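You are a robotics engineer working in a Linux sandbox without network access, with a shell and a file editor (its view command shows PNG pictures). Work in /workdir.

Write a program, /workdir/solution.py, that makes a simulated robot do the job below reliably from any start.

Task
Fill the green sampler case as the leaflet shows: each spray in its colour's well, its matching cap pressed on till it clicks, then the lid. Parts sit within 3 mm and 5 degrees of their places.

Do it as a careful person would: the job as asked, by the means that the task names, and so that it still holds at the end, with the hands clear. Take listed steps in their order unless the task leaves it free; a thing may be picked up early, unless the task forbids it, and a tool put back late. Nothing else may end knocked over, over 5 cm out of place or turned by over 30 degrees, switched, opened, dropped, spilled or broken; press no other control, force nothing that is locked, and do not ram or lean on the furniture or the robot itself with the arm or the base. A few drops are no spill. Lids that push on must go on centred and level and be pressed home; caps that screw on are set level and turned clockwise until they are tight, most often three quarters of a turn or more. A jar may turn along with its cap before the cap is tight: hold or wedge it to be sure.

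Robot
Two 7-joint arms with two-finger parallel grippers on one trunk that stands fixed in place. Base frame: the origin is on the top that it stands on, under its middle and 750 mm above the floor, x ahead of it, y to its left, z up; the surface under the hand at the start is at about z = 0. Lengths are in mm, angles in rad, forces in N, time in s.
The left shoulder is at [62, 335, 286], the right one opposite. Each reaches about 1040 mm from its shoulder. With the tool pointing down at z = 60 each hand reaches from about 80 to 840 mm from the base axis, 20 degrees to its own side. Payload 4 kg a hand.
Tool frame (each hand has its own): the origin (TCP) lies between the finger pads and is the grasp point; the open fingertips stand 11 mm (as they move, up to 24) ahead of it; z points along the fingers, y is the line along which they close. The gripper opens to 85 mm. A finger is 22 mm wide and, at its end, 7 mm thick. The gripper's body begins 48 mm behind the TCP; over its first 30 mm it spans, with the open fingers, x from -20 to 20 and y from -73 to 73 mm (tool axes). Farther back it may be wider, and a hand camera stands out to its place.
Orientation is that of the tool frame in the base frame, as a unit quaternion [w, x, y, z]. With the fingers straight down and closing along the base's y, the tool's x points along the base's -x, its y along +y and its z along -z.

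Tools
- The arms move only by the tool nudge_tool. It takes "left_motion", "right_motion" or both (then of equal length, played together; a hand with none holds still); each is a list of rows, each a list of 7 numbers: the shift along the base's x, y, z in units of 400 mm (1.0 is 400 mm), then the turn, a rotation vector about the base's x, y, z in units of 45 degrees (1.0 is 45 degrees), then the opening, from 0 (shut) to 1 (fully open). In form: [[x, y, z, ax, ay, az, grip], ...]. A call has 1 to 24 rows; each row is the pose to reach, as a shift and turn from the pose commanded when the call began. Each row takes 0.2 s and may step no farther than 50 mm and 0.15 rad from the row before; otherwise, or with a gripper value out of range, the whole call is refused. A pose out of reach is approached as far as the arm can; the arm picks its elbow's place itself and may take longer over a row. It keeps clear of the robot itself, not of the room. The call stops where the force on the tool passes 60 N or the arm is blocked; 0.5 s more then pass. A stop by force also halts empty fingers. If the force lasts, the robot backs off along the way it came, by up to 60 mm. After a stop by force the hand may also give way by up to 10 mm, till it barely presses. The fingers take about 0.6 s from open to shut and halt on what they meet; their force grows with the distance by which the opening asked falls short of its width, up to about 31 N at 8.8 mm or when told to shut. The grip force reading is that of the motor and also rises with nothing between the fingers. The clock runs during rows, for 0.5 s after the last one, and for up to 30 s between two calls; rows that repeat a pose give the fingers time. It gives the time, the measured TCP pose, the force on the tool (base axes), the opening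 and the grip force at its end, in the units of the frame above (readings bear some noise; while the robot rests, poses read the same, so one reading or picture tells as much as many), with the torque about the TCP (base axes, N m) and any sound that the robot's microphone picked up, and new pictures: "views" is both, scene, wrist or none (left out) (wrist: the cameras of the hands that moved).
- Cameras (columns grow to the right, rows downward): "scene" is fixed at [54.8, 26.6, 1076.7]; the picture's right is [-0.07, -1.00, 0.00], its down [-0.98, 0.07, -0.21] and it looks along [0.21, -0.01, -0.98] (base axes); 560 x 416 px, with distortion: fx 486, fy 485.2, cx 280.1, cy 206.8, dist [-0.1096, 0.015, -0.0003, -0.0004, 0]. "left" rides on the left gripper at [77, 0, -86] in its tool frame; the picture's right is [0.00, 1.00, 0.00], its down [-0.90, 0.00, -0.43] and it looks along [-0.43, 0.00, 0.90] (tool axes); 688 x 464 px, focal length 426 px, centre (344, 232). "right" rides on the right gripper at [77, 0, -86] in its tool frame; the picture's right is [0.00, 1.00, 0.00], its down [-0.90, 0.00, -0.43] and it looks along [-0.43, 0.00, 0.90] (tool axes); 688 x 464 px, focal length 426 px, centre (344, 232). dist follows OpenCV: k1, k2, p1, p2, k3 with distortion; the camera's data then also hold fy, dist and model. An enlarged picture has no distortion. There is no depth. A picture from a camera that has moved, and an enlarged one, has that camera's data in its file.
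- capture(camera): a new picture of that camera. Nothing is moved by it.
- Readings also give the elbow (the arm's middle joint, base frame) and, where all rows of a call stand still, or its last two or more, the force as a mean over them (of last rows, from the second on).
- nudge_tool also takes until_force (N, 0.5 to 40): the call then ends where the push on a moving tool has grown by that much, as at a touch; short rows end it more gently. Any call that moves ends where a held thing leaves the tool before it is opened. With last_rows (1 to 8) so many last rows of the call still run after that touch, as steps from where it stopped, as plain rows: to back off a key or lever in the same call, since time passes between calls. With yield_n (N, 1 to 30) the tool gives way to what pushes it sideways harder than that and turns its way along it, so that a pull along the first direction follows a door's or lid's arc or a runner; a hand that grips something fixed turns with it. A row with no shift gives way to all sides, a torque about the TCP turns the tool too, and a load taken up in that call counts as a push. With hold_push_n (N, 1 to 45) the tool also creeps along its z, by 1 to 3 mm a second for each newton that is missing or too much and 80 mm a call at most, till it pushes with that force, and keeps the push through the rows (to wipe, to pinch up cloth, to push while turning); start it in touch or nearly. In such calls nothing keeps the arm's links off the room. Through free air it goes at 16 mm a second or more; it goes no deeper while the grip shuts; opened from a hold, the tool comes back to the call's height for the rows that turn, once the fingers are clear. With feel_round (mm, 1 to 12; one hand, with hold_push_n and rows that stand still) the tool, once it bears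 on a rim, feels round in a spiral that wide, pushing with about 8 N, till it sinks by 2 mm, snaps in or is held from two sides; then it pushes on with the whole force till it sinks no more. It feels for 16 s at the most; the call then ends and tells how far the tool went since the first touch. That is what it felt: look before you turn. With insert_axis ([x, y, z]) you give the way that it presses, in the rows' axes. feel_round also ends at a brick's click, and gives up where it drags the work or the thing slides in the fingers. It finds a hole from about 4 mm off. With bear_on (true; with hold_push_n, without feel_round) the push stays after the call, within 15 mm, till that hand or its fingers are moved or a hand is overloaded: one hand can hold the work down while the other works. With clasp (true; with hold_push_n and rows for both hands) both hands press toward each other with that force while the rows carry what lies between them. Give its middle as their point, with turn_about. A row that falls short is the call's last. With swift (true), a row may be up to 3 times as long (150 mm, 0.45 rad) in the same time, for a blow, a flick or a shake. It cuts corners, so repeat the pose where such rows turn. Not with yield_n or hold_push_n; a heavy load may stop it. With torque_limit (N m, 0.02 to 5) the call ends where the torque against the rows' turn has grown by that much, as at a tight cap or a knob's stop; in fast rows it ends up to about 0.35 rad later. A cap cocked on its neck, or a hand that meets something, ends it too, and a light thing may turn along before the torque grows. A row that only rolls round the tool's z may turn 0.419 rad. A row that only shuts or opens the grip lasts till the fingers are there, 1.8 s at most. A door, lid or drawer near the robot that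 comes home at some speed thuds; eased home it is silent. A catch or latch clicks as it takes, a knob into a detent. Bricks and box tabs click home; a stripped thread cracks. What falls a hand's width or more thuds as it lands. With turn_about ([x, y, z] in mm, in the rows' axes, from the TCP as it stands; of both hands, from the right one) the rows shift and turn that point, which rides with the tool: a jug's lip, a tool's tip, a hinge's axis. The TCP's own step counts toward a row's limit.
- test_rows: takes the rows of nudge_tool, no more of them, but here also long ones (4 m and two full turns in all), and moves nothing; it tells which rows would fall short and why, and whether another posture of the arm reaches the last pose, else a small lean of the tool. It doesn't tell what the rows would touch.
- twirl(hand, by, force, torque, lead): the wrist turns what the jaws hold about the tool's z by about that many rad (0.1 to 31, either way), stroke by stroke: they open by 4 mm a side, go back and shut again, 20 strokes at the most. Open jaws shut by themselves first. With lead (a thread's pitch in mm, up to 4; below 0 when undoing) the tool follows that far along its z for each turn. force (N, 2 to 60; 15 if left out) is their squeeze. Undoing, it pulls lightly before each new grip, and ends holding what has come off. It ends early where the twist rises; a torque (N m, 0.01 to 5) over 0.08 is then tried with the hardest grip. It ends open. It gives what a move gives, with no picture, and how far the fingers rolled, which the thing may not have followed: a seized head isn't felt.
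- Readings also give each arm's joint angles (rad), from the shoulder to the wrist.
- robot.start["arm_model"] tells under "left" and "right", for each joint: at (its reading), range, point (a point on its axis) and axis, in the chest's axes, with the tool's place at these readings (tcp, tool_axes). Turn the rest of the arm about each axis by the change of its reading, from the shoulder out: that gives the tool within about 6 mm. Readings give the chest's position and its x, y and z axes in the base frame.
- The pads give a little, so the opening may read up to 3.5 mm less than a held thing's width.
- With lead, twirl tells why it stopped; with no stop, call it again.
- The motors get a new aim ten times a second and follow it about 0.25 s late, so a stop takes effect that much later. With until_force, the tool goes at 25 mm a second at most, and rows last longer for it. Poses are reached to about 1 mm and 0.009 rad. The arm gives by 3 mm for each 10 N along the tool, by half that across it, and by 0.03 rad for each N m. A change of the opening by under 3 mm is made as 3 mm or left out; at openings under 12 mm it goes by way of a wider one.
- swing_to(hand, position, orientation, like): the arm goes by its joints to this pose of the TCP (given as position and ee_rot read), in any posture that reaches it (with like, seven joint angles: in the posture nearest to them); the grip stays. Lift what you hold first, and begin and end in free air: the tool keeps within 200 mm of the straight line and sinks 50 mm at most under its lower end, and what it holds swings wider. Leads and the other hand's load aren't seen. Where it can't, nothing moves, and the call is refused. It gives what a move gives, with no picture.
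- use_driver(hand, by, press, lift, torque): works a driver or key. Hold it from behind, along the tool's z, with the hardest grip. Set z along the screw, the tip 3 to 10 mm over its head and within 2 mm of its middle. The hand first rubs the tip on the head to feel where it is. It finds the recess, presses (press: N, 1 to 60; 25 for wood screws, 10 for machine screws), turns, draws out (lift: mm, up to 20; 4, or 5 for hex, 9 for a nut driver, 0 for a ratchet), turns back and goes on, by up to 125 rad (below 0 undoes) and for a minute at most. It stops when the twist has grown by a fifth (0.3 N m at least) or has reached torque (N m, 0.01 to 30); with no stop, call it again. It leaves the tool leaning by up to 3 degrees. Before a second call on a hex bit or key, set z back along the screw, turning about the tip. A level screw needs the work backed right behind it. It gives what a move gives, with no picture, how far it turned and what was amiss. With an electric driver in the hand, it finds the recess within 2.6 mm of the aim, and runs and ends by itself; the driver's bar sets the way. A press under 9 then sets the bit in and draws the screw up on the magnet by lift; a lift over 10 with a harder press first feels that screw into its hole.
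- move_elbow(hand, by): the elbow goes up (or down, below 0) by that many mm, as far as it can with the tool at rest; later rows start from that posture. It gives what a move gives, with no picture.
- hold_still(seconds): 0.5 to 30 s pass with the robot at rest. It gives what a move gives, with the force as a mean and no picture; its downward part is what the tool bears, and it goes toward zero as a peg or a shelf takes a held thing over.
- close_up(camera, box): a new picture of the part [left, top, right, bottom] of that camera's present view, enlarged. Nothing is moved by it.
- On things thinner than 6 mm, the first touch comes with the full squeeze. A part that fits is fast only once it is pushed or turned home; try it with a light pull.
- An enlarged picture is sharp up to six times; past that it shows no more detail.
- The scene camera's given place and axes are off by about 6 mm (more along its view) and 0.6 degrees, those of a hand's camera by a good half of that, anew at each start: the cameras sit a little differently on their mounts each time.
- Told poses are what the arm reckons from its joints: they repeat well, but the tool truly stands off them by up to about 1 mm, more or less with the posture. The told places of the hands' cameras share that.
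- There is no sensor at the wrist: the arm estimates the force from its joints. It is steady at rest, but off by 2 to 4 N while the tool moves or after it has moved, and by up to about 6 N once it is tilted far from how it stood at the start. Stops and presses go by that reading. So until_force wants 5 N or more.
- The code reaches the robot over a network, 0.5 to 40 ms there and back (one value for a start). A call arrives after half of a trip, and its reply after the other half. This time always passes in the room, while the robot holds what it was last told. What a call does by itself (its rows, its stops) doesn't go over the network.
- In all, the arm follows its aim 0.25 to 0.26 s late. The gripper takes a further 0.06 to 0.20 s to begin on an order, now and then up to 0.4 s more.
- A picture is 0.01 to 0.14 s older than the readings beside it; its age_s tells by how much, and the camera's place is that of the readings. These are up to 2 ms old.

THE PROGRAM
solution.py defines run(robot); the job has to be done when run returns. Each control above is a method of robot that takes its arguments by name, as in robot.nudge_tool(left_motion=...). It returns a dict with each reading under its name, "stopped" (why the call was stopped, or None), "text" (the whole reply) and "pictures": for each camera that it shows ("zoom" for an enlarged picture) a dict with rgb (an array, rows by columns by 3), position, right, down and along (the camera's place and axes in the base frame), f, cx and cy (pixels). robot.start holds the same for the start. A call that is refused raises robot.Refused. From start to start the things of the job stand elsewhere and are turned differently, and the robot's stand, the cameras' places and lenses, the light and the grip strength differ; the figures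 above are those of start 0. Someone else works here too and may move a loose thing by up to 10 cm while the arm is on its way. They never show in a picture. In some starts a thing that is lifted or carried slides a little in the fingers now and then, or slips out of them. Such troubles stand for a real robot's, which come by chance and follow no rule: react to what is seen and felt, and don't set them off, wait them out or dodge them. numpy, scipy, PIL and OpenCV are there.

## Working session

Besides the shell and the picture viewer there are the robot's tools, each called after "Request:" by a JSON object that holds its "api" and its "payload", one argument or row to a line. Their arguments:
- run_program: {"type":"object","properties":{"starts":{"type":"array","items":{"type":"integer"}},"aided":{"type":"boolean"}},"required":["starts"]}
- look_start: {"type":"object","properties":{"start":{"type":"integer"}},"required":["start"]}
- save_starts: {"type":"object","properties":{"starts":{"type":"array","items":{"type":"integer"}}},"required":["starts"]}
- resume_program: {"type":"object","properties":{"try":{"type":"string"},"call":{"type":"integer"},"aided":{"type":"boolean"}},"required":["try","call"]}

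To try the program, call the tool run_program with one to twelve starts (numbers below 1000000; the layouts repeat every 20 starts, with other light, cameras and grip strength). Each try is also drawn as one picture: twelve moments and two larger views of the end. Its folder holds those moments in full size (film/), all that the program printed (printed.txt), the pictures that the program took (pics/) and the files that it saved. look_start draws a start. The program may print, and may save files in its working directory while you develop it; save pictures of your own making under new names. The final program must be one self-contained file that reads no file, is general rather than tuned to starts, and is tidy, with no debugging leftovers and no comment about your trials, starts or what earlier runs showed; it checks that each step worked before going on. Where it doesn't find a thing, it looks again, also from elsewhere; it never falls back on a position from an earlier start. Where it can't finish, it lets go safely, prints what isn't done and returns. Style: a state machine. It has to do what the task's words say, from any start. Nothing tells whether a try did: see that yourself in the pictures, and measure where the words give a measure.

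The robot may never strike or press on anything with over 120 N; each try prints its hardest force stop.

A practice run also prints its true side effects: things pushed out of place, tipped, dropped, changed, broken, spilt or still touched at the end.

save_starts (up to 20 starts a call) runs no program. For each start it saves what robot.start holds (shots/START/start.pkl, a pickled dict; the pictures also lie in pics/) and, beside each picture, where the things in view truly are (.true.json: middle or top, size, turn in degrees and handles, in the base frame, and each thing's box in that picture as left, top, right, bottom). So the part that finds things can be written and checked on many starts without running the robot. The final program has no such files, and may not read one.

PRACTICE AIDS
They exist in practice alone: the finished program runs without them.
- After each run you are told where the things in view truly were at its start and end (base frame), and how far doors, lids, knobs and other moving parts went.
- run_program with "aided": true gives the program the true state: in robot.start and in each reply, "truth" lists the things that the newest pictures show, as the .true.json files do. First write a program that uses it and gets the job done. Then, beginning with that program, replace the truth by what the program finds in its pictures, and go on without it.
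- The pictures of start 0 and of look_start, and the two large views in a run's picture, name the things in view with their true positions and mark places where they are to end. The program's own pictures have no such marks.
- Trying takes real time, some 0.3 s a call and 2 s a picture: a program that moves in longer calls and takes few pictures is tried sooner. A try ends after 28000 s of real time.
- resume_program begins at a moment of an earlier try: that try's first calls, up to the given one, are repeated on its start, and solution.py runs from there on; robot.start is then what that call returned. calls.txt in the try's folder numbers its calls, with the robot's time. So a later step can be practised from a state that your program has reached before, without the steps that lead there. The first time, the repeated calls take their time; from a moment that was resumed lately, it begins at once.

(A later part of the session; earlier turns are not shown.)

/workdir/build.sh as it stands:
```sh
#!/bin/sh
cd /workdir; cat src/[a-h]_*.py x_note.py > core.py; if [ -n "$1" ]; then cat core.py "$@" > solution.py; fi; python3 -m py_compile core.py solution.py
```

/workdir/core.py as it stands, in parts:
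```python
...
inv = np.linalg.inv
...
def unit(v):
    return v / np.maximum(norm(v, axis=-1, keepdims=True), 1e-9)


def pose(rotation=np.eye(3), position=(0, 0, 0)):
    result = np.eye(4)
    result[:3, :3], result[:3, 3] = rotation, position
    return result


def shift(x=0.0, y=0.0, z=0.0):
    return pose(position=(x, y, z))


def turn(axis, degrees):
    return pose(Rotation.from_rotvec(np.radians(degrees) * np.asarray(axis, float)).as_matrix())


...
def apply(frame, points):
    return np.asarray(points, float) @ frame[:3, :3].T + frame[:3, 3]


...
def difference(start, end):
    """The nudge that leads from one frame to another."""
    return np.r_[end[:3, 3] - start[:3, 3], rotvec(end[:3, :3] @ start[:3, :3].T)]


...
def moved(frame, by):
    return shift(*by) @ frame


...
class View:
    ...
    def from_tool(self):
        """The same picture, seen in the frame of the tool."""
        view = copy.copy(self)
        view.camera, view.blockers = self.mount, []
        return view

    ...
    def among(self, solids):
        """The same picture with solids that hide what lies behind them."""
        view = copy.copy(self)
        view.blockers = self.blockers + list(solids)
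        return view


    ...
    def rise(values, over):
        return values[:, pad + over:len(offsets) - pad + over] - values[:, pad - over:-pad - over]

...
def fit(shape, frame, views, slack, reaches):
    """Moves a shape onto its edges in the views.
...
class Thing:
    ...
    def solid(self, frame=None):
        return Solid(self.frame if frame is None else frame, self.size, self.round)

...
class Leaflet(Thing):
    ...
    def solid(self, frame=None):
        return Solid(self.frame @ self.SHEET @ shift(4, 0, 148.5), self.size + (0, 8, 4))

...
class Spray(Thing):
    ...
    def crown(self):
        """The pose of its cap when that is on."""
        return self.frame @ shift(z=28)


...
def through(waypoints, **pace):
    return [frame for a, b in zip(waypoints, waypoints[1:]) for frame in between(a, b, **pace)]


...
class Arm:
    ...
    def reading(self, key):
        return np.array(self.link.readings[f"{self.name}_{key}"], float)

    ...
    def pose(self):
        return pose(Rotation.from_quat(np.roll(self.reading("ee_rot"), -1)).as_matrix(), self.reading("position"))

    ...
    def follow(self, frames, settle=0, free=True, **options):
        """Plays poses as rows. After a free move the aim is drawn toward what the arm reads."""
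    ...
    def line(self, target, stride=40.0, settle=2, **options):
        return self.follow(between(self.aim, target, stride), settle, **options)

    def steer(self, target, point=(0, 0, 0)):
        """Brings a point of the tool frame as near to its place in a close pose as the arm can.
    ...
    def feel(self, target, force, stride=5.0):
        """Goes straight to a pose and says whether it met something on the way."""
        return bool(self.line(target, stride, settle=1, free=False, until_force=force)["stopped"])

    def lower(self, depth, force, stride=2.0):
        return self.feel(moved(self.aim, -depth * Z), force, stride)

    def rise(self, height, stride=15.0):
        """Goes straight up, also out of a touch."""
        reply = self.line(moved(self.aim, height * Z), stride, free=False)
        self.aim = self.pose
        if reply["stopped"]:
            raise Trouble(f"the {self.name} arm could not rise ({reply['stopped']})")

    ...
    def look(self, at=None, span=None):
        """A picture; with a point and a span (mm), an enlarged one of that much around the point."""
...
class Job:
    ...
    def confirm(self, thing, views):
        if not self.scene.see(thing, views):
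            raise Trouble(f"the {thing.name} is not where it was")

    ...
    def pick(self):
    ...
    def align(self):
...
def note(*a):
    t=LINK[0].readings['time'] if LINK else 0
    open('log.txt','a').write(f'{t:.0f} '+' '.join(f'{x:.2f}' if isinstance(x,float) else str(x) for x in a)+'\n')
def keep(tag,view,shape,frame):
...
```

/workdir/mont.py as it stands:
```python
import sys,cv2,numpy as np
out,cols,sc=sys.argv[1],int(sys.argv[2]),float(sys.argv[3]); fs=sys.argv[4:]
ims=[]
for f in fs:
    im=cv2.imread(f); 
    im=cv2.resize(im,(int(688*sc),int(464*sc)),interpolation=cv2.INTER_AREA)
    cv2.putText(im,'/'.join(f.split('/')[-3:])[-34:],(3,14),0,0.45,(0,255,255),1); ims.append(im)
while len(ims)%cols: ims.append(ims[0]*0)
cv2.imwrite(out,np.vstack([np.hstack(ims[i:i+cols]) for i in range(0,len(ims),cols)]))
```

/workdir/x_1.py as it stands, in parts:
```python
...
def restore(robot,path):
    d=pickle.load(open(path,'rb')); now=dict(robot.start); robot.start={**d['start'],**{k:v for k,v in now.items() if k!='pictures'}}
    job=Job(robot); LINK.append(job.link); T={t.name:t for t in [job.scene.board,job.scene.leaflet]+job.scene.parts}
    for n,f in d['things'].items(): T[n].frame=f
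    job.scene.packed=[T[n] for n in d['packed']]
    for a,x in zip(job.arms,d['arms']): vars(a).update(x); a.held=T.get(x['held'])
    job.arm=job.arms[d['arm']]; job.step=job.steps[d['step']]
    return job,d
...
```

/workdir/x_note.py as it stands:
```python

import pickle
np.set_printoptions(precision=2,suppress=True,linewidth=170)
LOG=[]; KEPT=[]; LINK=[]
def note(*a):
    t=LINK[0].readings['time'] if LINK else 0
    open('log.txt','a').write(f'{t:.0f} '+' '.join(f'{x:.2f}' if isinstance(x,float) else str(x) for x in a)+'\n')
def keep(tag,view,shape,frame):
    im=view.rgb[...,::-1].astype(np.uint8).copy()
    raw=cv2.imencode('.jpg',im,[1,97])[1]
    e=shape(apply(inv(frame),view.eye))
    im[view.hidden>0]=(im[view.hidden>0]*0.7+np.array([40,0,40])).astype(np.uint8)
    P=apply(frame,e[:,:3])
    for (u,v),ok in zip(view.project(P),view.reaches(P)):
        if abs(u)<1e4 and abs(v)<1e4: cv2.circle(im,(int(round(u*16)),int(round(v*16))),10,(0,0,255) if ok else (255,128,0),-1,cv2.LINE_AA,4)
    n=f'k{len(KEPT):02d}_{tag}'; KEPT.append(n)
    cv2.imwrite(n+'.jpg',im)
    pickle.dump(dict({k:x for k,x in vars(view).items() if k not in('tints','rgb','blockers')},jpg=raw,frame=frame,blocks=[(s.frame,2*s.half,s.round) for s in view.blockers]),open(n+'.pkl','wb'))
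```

View /workdir/my/m.png

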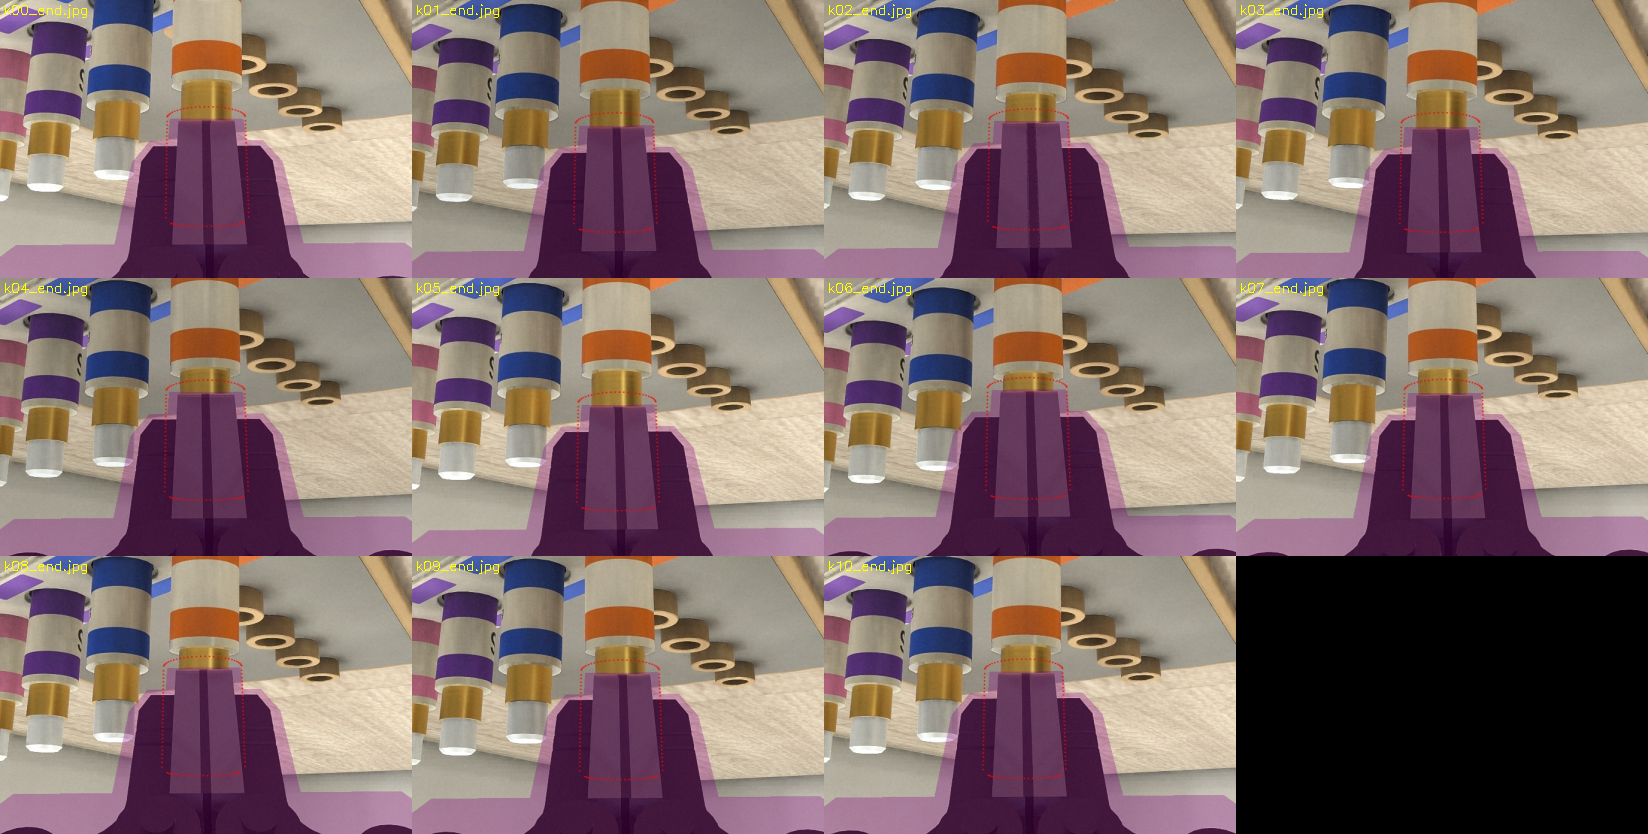

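View /workdir/runs/022_start0/film.png

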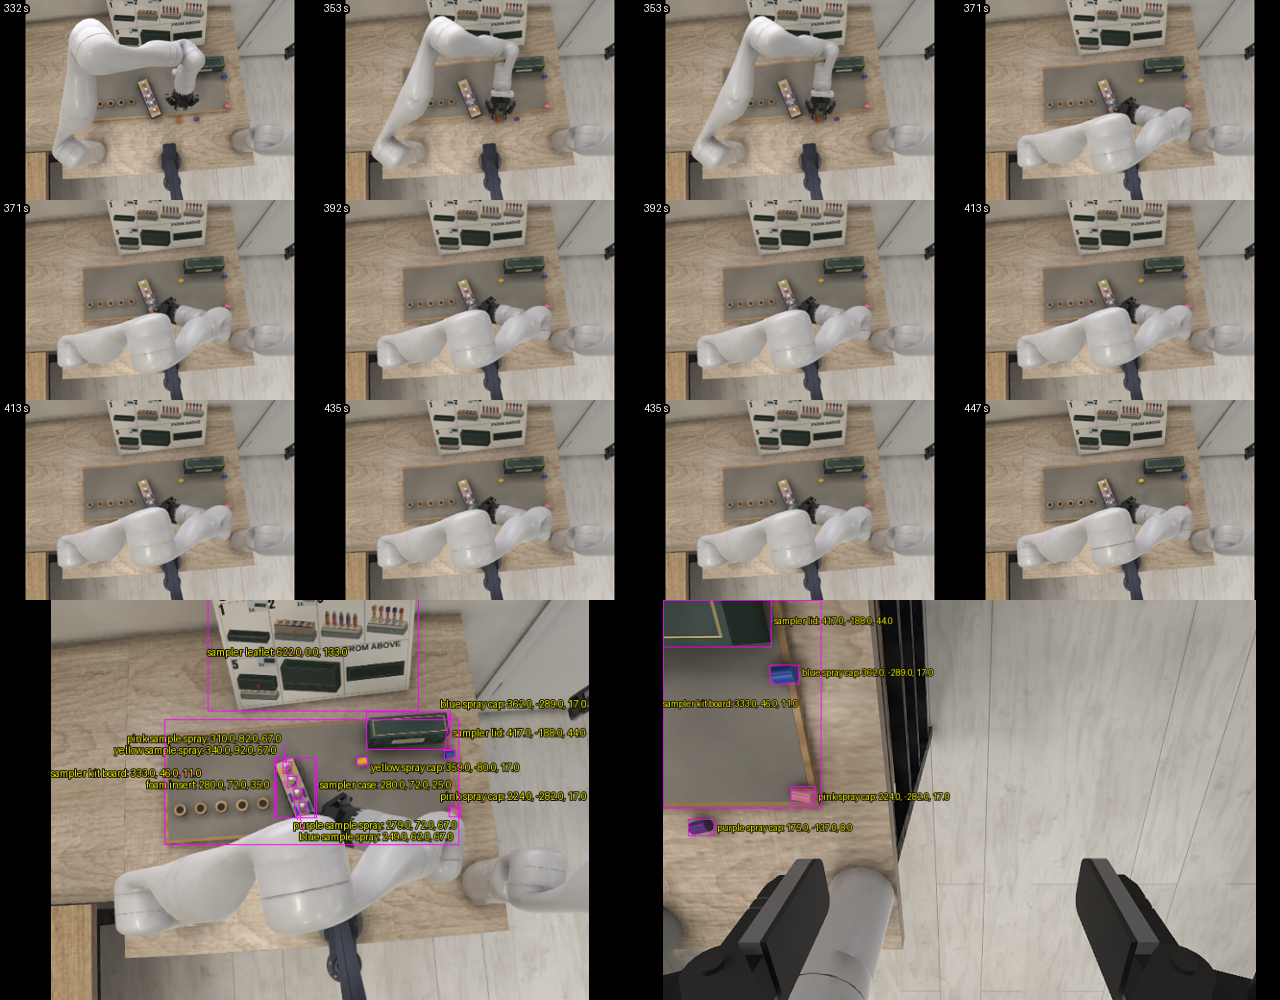

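```bash
cd /workdir; cat > x_6.py <<'E'
def run(robot):
    job,d=restore(robot,'/workdir/runs/017_start0/ends.pkl')
    def cg():
        a=job.arm; keep('grip',a.look((a.pose@a.grip)[:3,3],37).from_tool(),a.held.edges,a.grip); note('gap',a.gap)
    job.check_grip=cg
    step=job.step=job.steps[10]; job.pick(); goal=job.align(); arm=job.arm
    t=moved(goal,(step.entry+5)*Z)@inv(arm.grip); arm.feel(t,8); cg()
    u=unit((arm.pose[:3,2])*(1,1,0)); w=np.cross(Z,u); note('u',u)
    for du,dw in [(0,0),(0.6,0),(-0.6,0),(1.2,0),(-1.2,0),(0,0.6),(0,-0.6),(1.8,0),(-1.8,0)]:
        t=moved(goal,21*Z+du*u+dw*w)@inv(arm.grip); arm.line(t); arm.steer(t,apply(arm.grip,-11*Z))
        hit=arm.lower(16,5,1.5)
        off=apply(arm.pose@arm.grip,-11*Z)-apply(goal,-11*Z)
        v=arm.look(goal[:3,3],60); f,s,n=fit(step.base.edges,step.base.frame,[v.among([step.thing.solid(arm.pose@arm.grip)])],(.5,.5,3,1,1,1),(2,1,.6,.4))
        note(du,dw,'got',off@u,off@w,'h',off[2],hit,arm.reading('force'),'spray',difference(step.base.frame,f)*K,s,arm.gap)
        keep('end',v,step.thing.edges,arm.pose@arm.grip)
        if arm.gap<10: break
        arm.rise(22-off[2],5)
E
./build.sh x_1.py x_6.py
```

```text
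(no output)
```

Request:
{"api": "resume_program", "payload": {
  "try": "017_start0",
  "call": 182
}}

```text
start 0: the program ran to its end; ended at 429 s after 69 calls; force stops 0; side effects: ds cap4 is still touched; picture: runs/023_start0/film.png
truly, at the start (base frame, mm): sampler case middle [284.0, 73.0, 25.0], turned -162.0 degrees; foam insert middle [469.0, 359.0, 32.0], turned -129.0 degrees; sampler lid middle [417.0, -188.0, 44.0], turned -90.0 degrees; yellow sample spray middle [275.0, 202.0, 44.0], turned -90.0 degrees; pink sample spray middle [274.0, 346.0, 44.0], turned -90.0 degrees; purple sample spray middle [275.0, 154.0, 44.0], turned -90.0 degrees; blue sample spray middle [274.0, 298.0, 44.0], turned -90.0 degrees; orange sample spray middle [275.0, 250.0, 44.0], turned -90.0 degrees; yellow spray cap middle [361.0, -80.0, 18.0], turned -169.0 degrees; pink spray cap middle [226.0, -283.0, 18.0], turned 167.0 degrees; purple spray cap middle [175.0, -137.0, 8.0], turned -166.0 degrees; blue spray cap middle [364.0, -289.0, 18.0], turned -174.0 degrees; orange spray cap middle [177.0, -55.0, 9.0], turned 172.0 degrees; sampler leaflet middle [622.0, 0.0, 133.0], turned -87.0 degrees; sampler kit board middle [333.0, 46.0, 11.0], turned -90.0 degrees
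truly, at the end (base frame, mm): sampler case middle [280.0, 72.0, 25.0], turned -162.0 degrees; foam insert middle [280.0, 71.0, 35.0], turned -162.0 degrees; sampler lid middle [417.0, -188.0, 44.0], turned -90.0 degrees; yellow sample spray middle [340.0, 91.0, 67.0], turned -150.0 degrees; pink sample spray middle [309.0, 81.0, 67.0], turned 75.0 degrees; purple sample spray middle [279.0, 71.0, 67.0], turned -158.0 degrees; blue sample spray middle [249.0, 61.0, 67.0], turned 105.0 degrees; orange sample spray middle [218.0, 51.0, 67.0], turned 159.0 degrees; yellow spray cap middle [359.0, -80.0, 17.0], turned -170.0 degrees; pink spray cap middle [224.0, -282.0, 17.0], turned 168.0 degrees; purple spray cap middle [175.0, -137.0, 8.0], turned -166.0 degrees; blue spray cap middle [362.0, -289.0, 17.0], turned -174.0 degrees; orange spray cap middle [217.0, 49.0, 116.0], turned -115.0 degrees; sampler kit board middle [333.0, 46.0, 11.0], turned -90.0 degrees; sampler leaflet middle [622.0, 0.0, 133.0], turned -87.0 degrees
```

```bash
cd /workdir/runs/023_start0; cat log.txt printed.txt | cut -c1-300; python3 ../../mont.py ../../my/m.png 4 0.6 k*.jpg
```

```text
332 plan orange cap ['0.6l42', '0.7l35', '0.8l52', 'infl62', '2.3l60', '1.1r42', '1.2r35', 'infr52', 'infr62', 'infr60']
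346 see orange cap 1.52 [-0.38 -0.04 -0.07 -0.01 -0.06  0.04]
352 see orange cap 1.45 [-0.26 -0.04 -0.49  0.    0.    0.09]
354 closed 16.80 30.5 [ 0.5 -0.5  2.2]
356 gap 16.80
361 see orange spray 1.48 [ 0.13  0.66  1.03  0.32 -0.03  0.05]
363 gap 16.80
365 gap 16.80
365 u [ 0.45  0.89 -0.  ]
369 0 0 got -0.27 -0.16 h 8.54 True [-1.4  0.6  4.4] spray [ 0.62  0.14 -1.21  0.35 -0.21 -0.  ] 0.95 16.80
374 0.60 0 got 0.80 -0.07 h 9.14 True [-2.8  1.3  5.6] spray [ 0.66  0.18 -0.65  0.52 -0.74 -0.01] 0.92 16.80
382 -0.60 0 got -0.42 -0.86 h 8.28 True [-1.8  1.1  4.6] spray [ 0.75  0.17 -1.08  1.21 -0.09 -0.  ] 0.98 16.80
390 1.20 0 got 0.58 -0.10 h 8.95 True [-1.1  0.9  4. ] spray [ 0.56  0.23 -0.53  0.78 -0.97 -0.01] 0.91 16.80
398 -1.20 0 got -0.93 -0.75 h 9.16 True [-1.3  0.   5. ] spray [ 0.37  0.24 -0.12  1.03 -0.96 -0.  ] 0.96 16.80
407 0 0.60 got -0.18 1.04 h 6.36 False [-1.4  1.7  6.8] spray [-0.08  0.13 -1.75 -0.59 -0.81 -0.01] 0.23 16.80
414 0 -0.60 got 0.17 -0.80 h 4.58 False [-1.4 -0.6  3. ] spray [ 0.19  0.3   0.48  1.44 -0.84 -0.  ] 0.95 16.80
421 1.80 0 got 1.66 -0.76 h 9.31 True [-1.6  1.7  4.7] spray [ 0.32  0.38  0.24  1.36 -0.46 -0.  ] 0.96 16.80
428 -1.80 0 got -1.62 0.02 h 17.66 True [-1.4  1.6  4.2] spray [ 0.05  0.35 -0.28  0.93 -0.56 -0.  ] 0.95 16.80
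```

View /workdir/my/m.png

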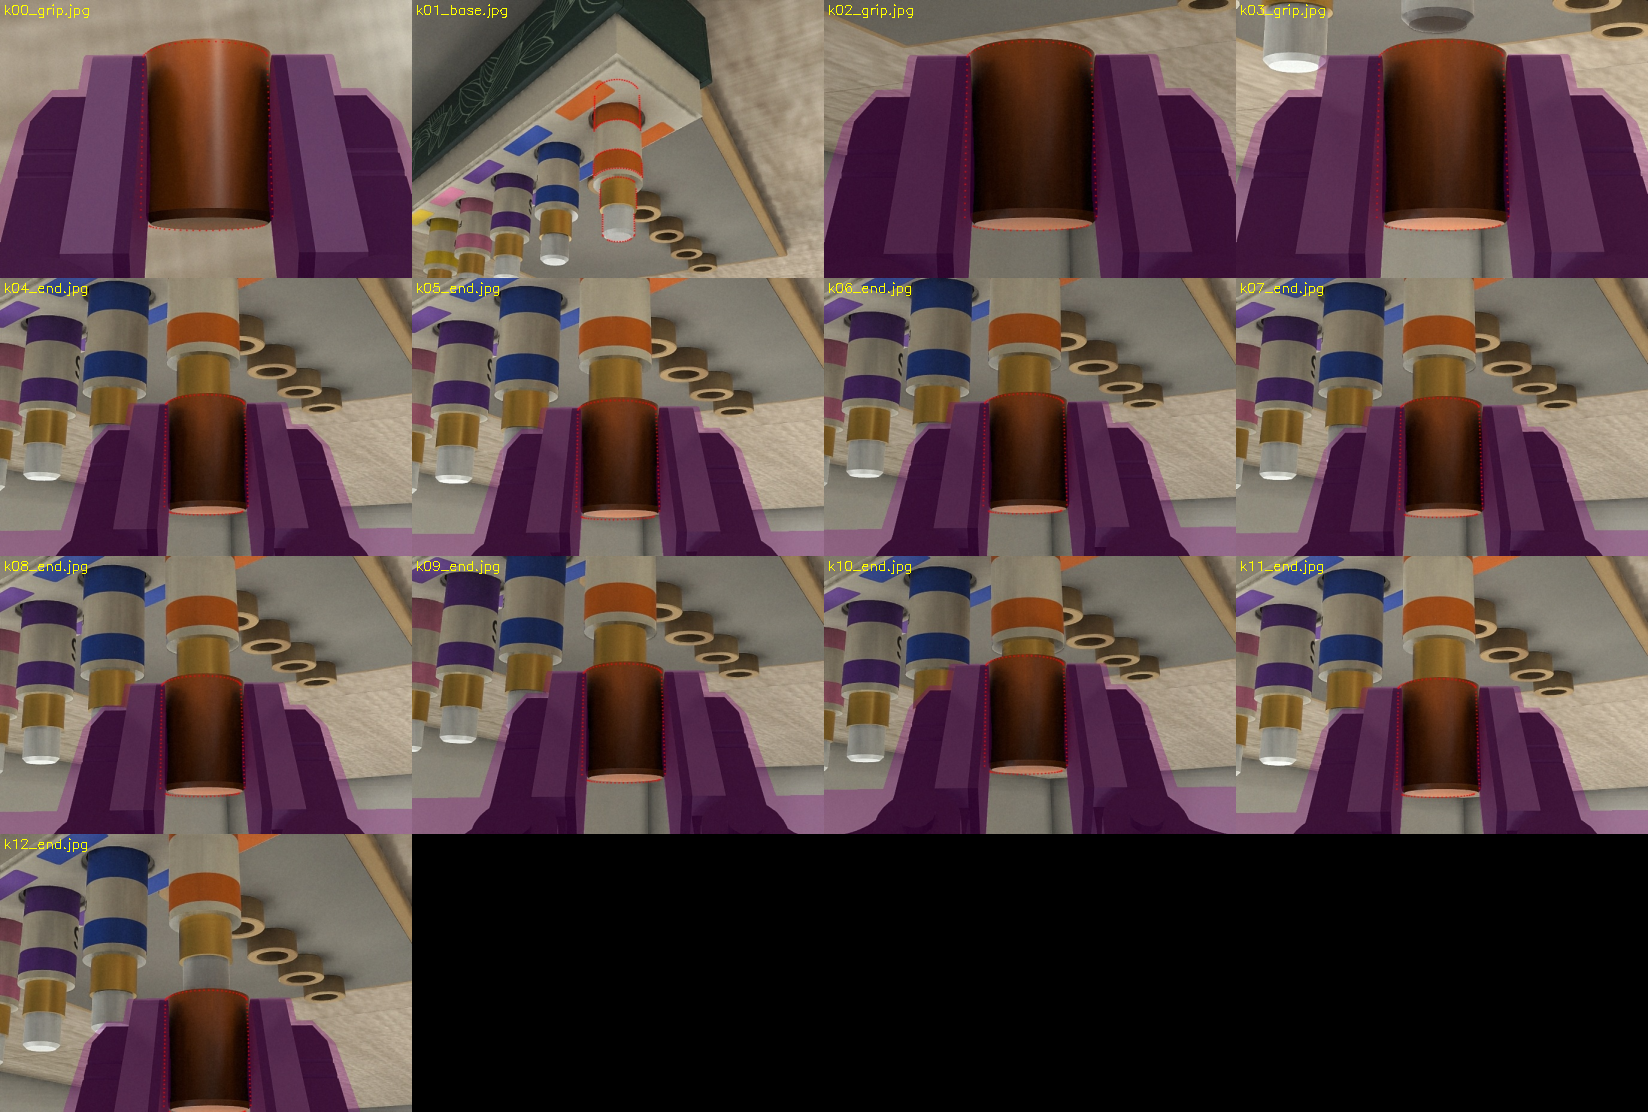

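```bash
cd /workdir; cat > x_7.py <<'E'
def run(robot):
    job,d=restore(robot,'/workdir/runs/017_start0/ends.pkl')
    def cg():
        a=job.arm; keep('grip',a.look((a.pose@a.grip)[:3,3],37).from_tool(),a.held.edges,a.grip); note('gap',a.gap)
    job.check_grip=cg
    step=job.step=job.steps[10]; job.pick(); goal=job.align(); arm=job.arm
    t=moved(goal,(step.entry+5)*Z)@inv(arm.grip); arm.feel(t,8)
    u=unit((arm.pose[:3,2])*(1,1,0)); w=np.cross(Z,u); note('u',u)
    R=goal[:3,:3]; rim=apply(goal,-11*Z); rng=np.random.default_rng(1)
    def at(du,dw,h,tilt): return pose((turn(w,tilt)@pose(R))[:3,:3],rim+du*u+dw*w+h*Z)@shift(z=11)@inv(arm.grip)
    def state(tag,hit):
        off=apply(arm.pose@arm.grip,-11*Z)-rim
        note(tag,'got',off@u,off@w,'h',off[2],hit,arm.reading('force'),arm.gap); return off[2]
    for k in range(20):
        s=(1,-1)[k%2]; p=(1.5,3)[k//2%2]; eu,ew=0.4+rng.uniform(-.7,.7),rng.uniform(-.4,.4)
        if k%4==0:
            arm.line(at(0,0,24,0)); v=arm.look(step.base.place+15*Z,50); job.confirm(step.base,[v.among([step.thing.solid(arm.pose@arm.grip)])]); rim=apply(step.base.crown(),-11*Z)
        arm.line(at(eu,ew,21,10*s)); arm.steer(at(eu,ew,21,10*s),apply(arm.grip,-11*Z))
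        path=through([arm.aim,at(eu,ew,15,10*s),at(eu+s*p,ew,12,10*s),at(eu+s*p,ew,5.5,10*s)],stride=1.2)
        hit=bool(arm.follow(path,1,free=False,until_force=5)['stopped'])
        h=state(f'{k} s{s} p{p} e {eu:.1f} {ew:.1f}',hit)
        if k<8: keep('end',arm.look(goal[:3,3],60),step.thing.edges,arm.pose@arm.grip)
        if arm.gap<10: break
        arm.follow(through([arm.aim,at(eu+s*p,ew,12,10*s),at(eu,ew,15,10*s),at(eu,ew,22,10*s)],stride=3),1,free=False); arm.aim=arm.pose
    for k in range(3):
        eu,ew=0.4+rng.uniform(-.7,.7),rng.uniform(-.4,.4)
        arm.line(at(eu,ew,21,0)); hit=arm.feel(at(eu,ew,6,0),5,1.5); state('pre',hit)
        r=arm.follow([arm.aim]*3,free=False,hold_push_n=8,feel_round=3,insert_axis=[0,0,-1]); print(r['text'][:500]); state('felt',r['stopped'])
        keep('felt',arm.look(goal[:3,3],60),step.thing.edges,arm.pose@arm.grip)
        arm.aim=arm.pose; arm.rise(22-state('x',0),5)
E
./build.sh x_1.py x_7.py
```

```text
(no output)
```

Request:
{"api": "resume_program", "payload": {
  "try": "017_start0",
  "call": 182
}}

```text
start 0: the program ran to its end; ended at 607 s after 149 calls; force stops 0; side effects: ds cap4 is still touched; picture: runs/024_start0/film.png
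truly, at the start (base frame, mm): sampler case middle [284.0, 73.0, 25.0], turned -162.0 degrees; foam insert middle [469.0, 359.0, 32.0], turned -129.0 degrees; sampler lid middle [417.0, -188.0, 44.0], turned -90.0 degrees; yellow sample spray middle [275.0, 202.0, 44.0], turned -90.0 degrees; pink sample spray middle [274.0, 346.0, 44.0], turned -90.0 degrees; purple sample spray middle [275.0, 154.0, 44.0], turned -90.0 degrees; blue sample spray middle [274.0, 298.0, 44.0], turned -90.0 degrees; orange sample spray middle [275.0, 250.0, 44.0], turned -90.0 degrees; yellow spray cap middle [361.0, -80.0, 18.0], turned -169.0 degrees; pink spray cap middle [226.0, -283.0, 18.0], turned 167.0 degrees; purple spray cap middle [175.0, -137.0, 8.0], turned -166.0 degrees; blue spray cap middle [364.0, -289.0, 18.0], turned -174.0 degrees; orange spray cap middle [177.0, -55.0, 9.0], turned 172.0 degrees; sampler leaflet middle [622.0, 0.0, 133.0], turned -87.0 degrees; sampler kit board middle [333.0, 46.0, 11.0], turned -90.0 degrees
truly, at the end (base frame, mm): sampler case middle [280.0, 72.0, 25.0], turned -162.0 degrees; foam insert middle [280.0, 72.0, 35.0], turned -162.0 degrees; sampler lid middle [417.0, -188.0, 44.0], turned -90.0 degrees; yellow sample spray middle [340.0, 92.0, 67.0], turned -147.0 degrees; pink sample spray middle [310.0, 82.0, 67.0], turned 74.0 degrees; purple sample spray middle [280.0, 72.0, 67.0], turned -157.0 degrees; blue sample spray middle [249.0, 62.0, 67.0], turned 104.0 degrees; orange sample spray middle [219.0, 52.0, 67.0], turned 153.0 degrees; yellow spray cap middle [359.0, -80.0, 17.0], turned -170.0 degrees; pink spray cap middle [224.0, -282.0, 17.0], turned 168.0 degrees; purple spray cap middle [175.0, -137.0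, 8.0], turned -166.0 degrees; blue spray cap middle [362.0, -289.0, 17.0], turned -174.0 degrees; orange spray cap middle [216.0, 53.0, 116.0], turned -98.0 degrees; sampler kit board middle [333.0, 46.0, 11.0], turned -90.0 degrees; sampler leaflet middle [622.0, 0.0, 133.0], turned -87.0 degrees
time: 582.0
left_position: [208.9, 37.2, 112.2]
left_ee_rot: [0.313, -0.492, 0.79, 0.19]
left_force: [0.5, 0.5, 12.3]
left_mean force: [-0.94, 1.25, 11.16]
left_ft_torque: [-0.33, 0.03, -0.09]
left_finger_gap: 16.4
left_finger_force: 31.0
left_joint angles: [1.536, 0.77, 0.12, 1.721, 0.335, 1.311, 0.408]
left_elbow: [75.8, 36.9, 586.8]
right_position: [330.3, -470.4, 329.9]
right_ee_rot: [-0.002, 1.0, -0.002, 0.0]
right_force: [-0.9, -1.0, -0.9]
right_mean force: [-0.84, -0.97, -0.95]
right_ft_t
time: 590.7
left_position: [212.4, 37.2, 113.9]
left_ee_rot: [0.311, -0.49, 0.791, 0.195]
left_force: [-0.7, 2.0, 6.5]
left_mean force: [-0.84, 1.69, 8.95]
left_ft_torque: [-0.28, 0.04, 0.04]
left_finger_gap: 16.4
left_finger_force: 30.5
left_joint angles: [1.517, 0.77, 0.112, 1.712, 0.34, 1.321, 0.422]
left_elbow: [81.0, 37.0, 587.9]
right_position: [330.3, -470.4, 329.9]
right_ee_rot: [-0.002, 1.0, -0.002, 0.0]
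right_force: [-0.9, -0.9, -0.9]
right_mean force: [-0.89, -0.99, -0.9]
right_ft_tor
time: 605.4
left_position: [209.8, 38.7, 106.7]
left_ee_rot: [0.319, -0.487, 0.788, 0.201]
left_force: [-0.4, 0.9, 5.4]
left_mean force: [-1.14, 1.48, 9.73]
left_ft_torque: [-0.15, 0.15, 0.07]
left_finger_gap: 16.4
left_finger_force: 30.5
left_joint angles: [1.517, 0.796, 0.096, 1.705, 0.346, 1.326, 0.403]
left_elbow: [81.9, 29.9, 580.1]
right_position: [330.3, -470.5, 329.9]
right_ee_rot: [-0.002, 1.0, -0.002, 0.0]
right_force: [-0.9, -1.1, -0.9]
right_mean force: [-0.9, -1.03, -0.96]
right_ft_
```

```bash
cd /workdir/runs/024_start0; cat log.txt | cut -c1-300; python3 ../../mont.py ../../my/m.png 4 0.6 k*end.jpg k*felt.jpg
```

```text
332 plan orange cap ['0.6l42', '0.7l35', '0.8l52', 'infl62', '2.3l60', '1.1r42', '1.2r35', 'infr52', 'infr62', 'infr60']
346 see orange cap 1.52 [-0.43 -0.05 -0.12  0.    0.01 -0.02]
352 see orange cap 1.47 [ 0.09  0.17 -0.4   0.    0.02  0.21]
354 closed 16.80 31.0 [ 1.5 -0.1  1.5]
356 gap 16.80
361 see orange spray 1.47 [ 0.02  0.62  0.83  0.35 -0.04  0.06]
363 gap 16.80
365 u [ 0.44  0.9  -0.  ]
366 see orange spray 1.34 [0.21 0.32 0.17 0.46 0.16 0.15]
373 0 s1 p1.5 e 0.4 0.4 got 1.63 1.18 h 5.52 False [-1.1  1.   2.2] 16.80
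381 1 s-1 p1.5 e -0.1 0.4 got -1.07 -0.05 h 5.61 False [-0.5  2.   4.1] 16.80
392 2 s1 p3 e 0.1 -0.1 got 3.82 0.12 h 5.58 False [-1.   1.3  2.7] 16.80
402 3 s-1 p3 e 0.9 -0.1 got -1.82 0.04 h 5.68 False [-1.4  1.4  2.5] 16.80
406 see orange spray 1.33 [ 0.45  0.67  0.25  0.37 -0.1  -0.07]
412 4 s1 p1.5 e 0.5 -0.4 got 1.52 -0.72 h 5.78 False [-0.9  0.6  2.6] 16.80
422 5 s-1 p1.5 e 0.8 0.0 got -0.53 -0.60 h 5.20 False [-1.3  1.2  5.9] 16.80
430 6 s1 p3 e 0.2 0.2 got 3.64 0.17 h 5.61 False [-0.4  0.8  2.6] 16.80
440 7 s-1 p3 e 0.1 -0.0 got -3.01 -0.23 h 5.44 False [-1.6  1.4  3. ] 16.80
444 see orange spray 1.33 [ 0.06  0.19  0.08  0.24 -0.16 -0.15]
451 8 s1 p1.5 e -0.1 -0.1 got 1.39 -0.11 h 5.64 False [-1.9  0.4  3.1] 16.80
460 9 s-1 p1.5 e -0.0 -0.2 got -1.26 -0.59 h 5.31 False [-1.9  1.7  3.9] 16.80
471 10 s1 p3 e 0.8 -0.2 got 4.04 -0.11 h 5.34 False [-1.   0.6  2.7] 16.80
480 11 s-1 p3 e 0.4 0.4 got -2.20 -0.40 h 5.84 False [-1.8  1.4  3.2] 16.80
483 see orange spray 1.34 [-0.54 -0.91 -0.09  0.16 -0.23 -0.28]
490 12 s1 p1.5 e 1.0 0.2 got 2.90 -0.24 h 5.15 False [-0.4 -0.3  2.4] 16.80
500 13 s-1 p1.5 e 0.5 -0.2 got -1.57 0.21 h 5.34 False [-1.   1.   3.4] 16.80
511 14 s1 p3 e -0.1 0.4 got 2.66 0.02 h 5.32 False [-1.8  0.8  2.9] 16.80
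521 15 s-1 p3 e 0.4 -0.3 got -2.56 -0.06 h 5.81 False [-0.6  0.5  4.3] 16.80
525 see orange spray 1.32 [0.94 1.04 0.12 0.09 0.06 0.15]
533 16 s1 p1.5 e 0.6 0.2 got 1.72 0.17 h 5.79 False [-0.9 -0.3  3.1] 16.80
543 17 s-1 p1.5 e 0.6 0.3 got -0.61 0.63 h 6.17 False [-1.5  2.2  4. ] 16.80
551 18 s1 p3 e -0.2 0.0 got 2.87 0.42 h 5.21 False [-1.   0.2  4. ] 16.80
558 19 s-1 p3 e 0.3 -0.4 got -2.73 -0.32 h 5.11 False [-1.4  1.3  3.3] 16.80
565 pre got 0.74 0.22 h 9.06 True [-1.   1.5  5. ] 16.40
582 felt got -1.23 2.92 h 3.14 None [ 0.5  0.5 12.3] 16.40
582 x got -1.23 2.92 h 3.14 0 [ 0.5  0.5 12.3] 16.40
588 pre got 0.43 -0.55 h 9.04 True [-0.8  1.8  5.3] 16.40
591 felt got 0.38 0.08 h 4.88 stopped in row 3 (left hand): it sank and bears again, or is held from two sides; the commanded pose is now the measured one [-0.7  2.   6.5] 16.40
591 x got 0.38 0.08 h 4.88 0 [-0.7  2.   6.5] 16.40
596 pre got 1.13 -0.28 h 8.66 True [-0.2  0.5  3.9] 16.40
605 felt got 1.12 3.12 h -1.94 stopped in row 3 (left hand): it sank and bears again, or is held from two sides; the commanded pose is now the measured one [-0.4  0.9  5.4] 16.40
605 x got 1.12 3.12 h -1.94 0 [-0.4  0.9  5.4] 16.40
```

```bash
cd /workdir && ls && wc -l src/* x_*.py && cat build.sh && ls runs | tail -5
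```

```text
__pycache__
build.sh
core.py
data.py
dbg.py
fake.py
kin0.py
lib0.py
mont.py
my
pics
runs
shots
solution.py
src
start0
t_ba.py
t_box.py
t_cal.py
t_cal2.py
t_col.py
t_dims.py
t_dims2.py
t_dims3.py
t_find.py
t_fing.py
t_joint.py
t_kin.py
t_leaf.py
t_lid.py
t_ov.py
t_plan.py
t_rings.py
t_sp.py
t_tint.py
t_trav.py
tf.sh
x_1.py
x_2.py
x_3.py
x_4.py
x_5.py
x_6.py
x_7.py
x_meas.py
x_note.py
x_survey.py
   98 src/a_base.py
  101 src/b_parts.py
  254 src/c_fit.py
   54 src/d_see.py
  296 src/d_things.py
  353 src/e_arm.py
   49 src/f_scene.py
   88 src/g_steps.py
  173 src/h_job.py
   31 x_1.py
   16 x_2.py
   21 x_3.py
    5 x_4.py
   14 x_5.py
   17 x_6.py
   30 x_7.py
   33 x_meas.py
   18 x_note.py
   20 x_survey.py
 1671 total
#!/bin/sh
cd /workdir; cat src/[a-h]_*.py x_note.py > core.py; if [ -n "$1" ]; then cat core.py "$@" > solution.py; fi; python3 -m py_compile core.py solution.py
020_start0
021_start0
022_start0
023_start0
024_start0
```

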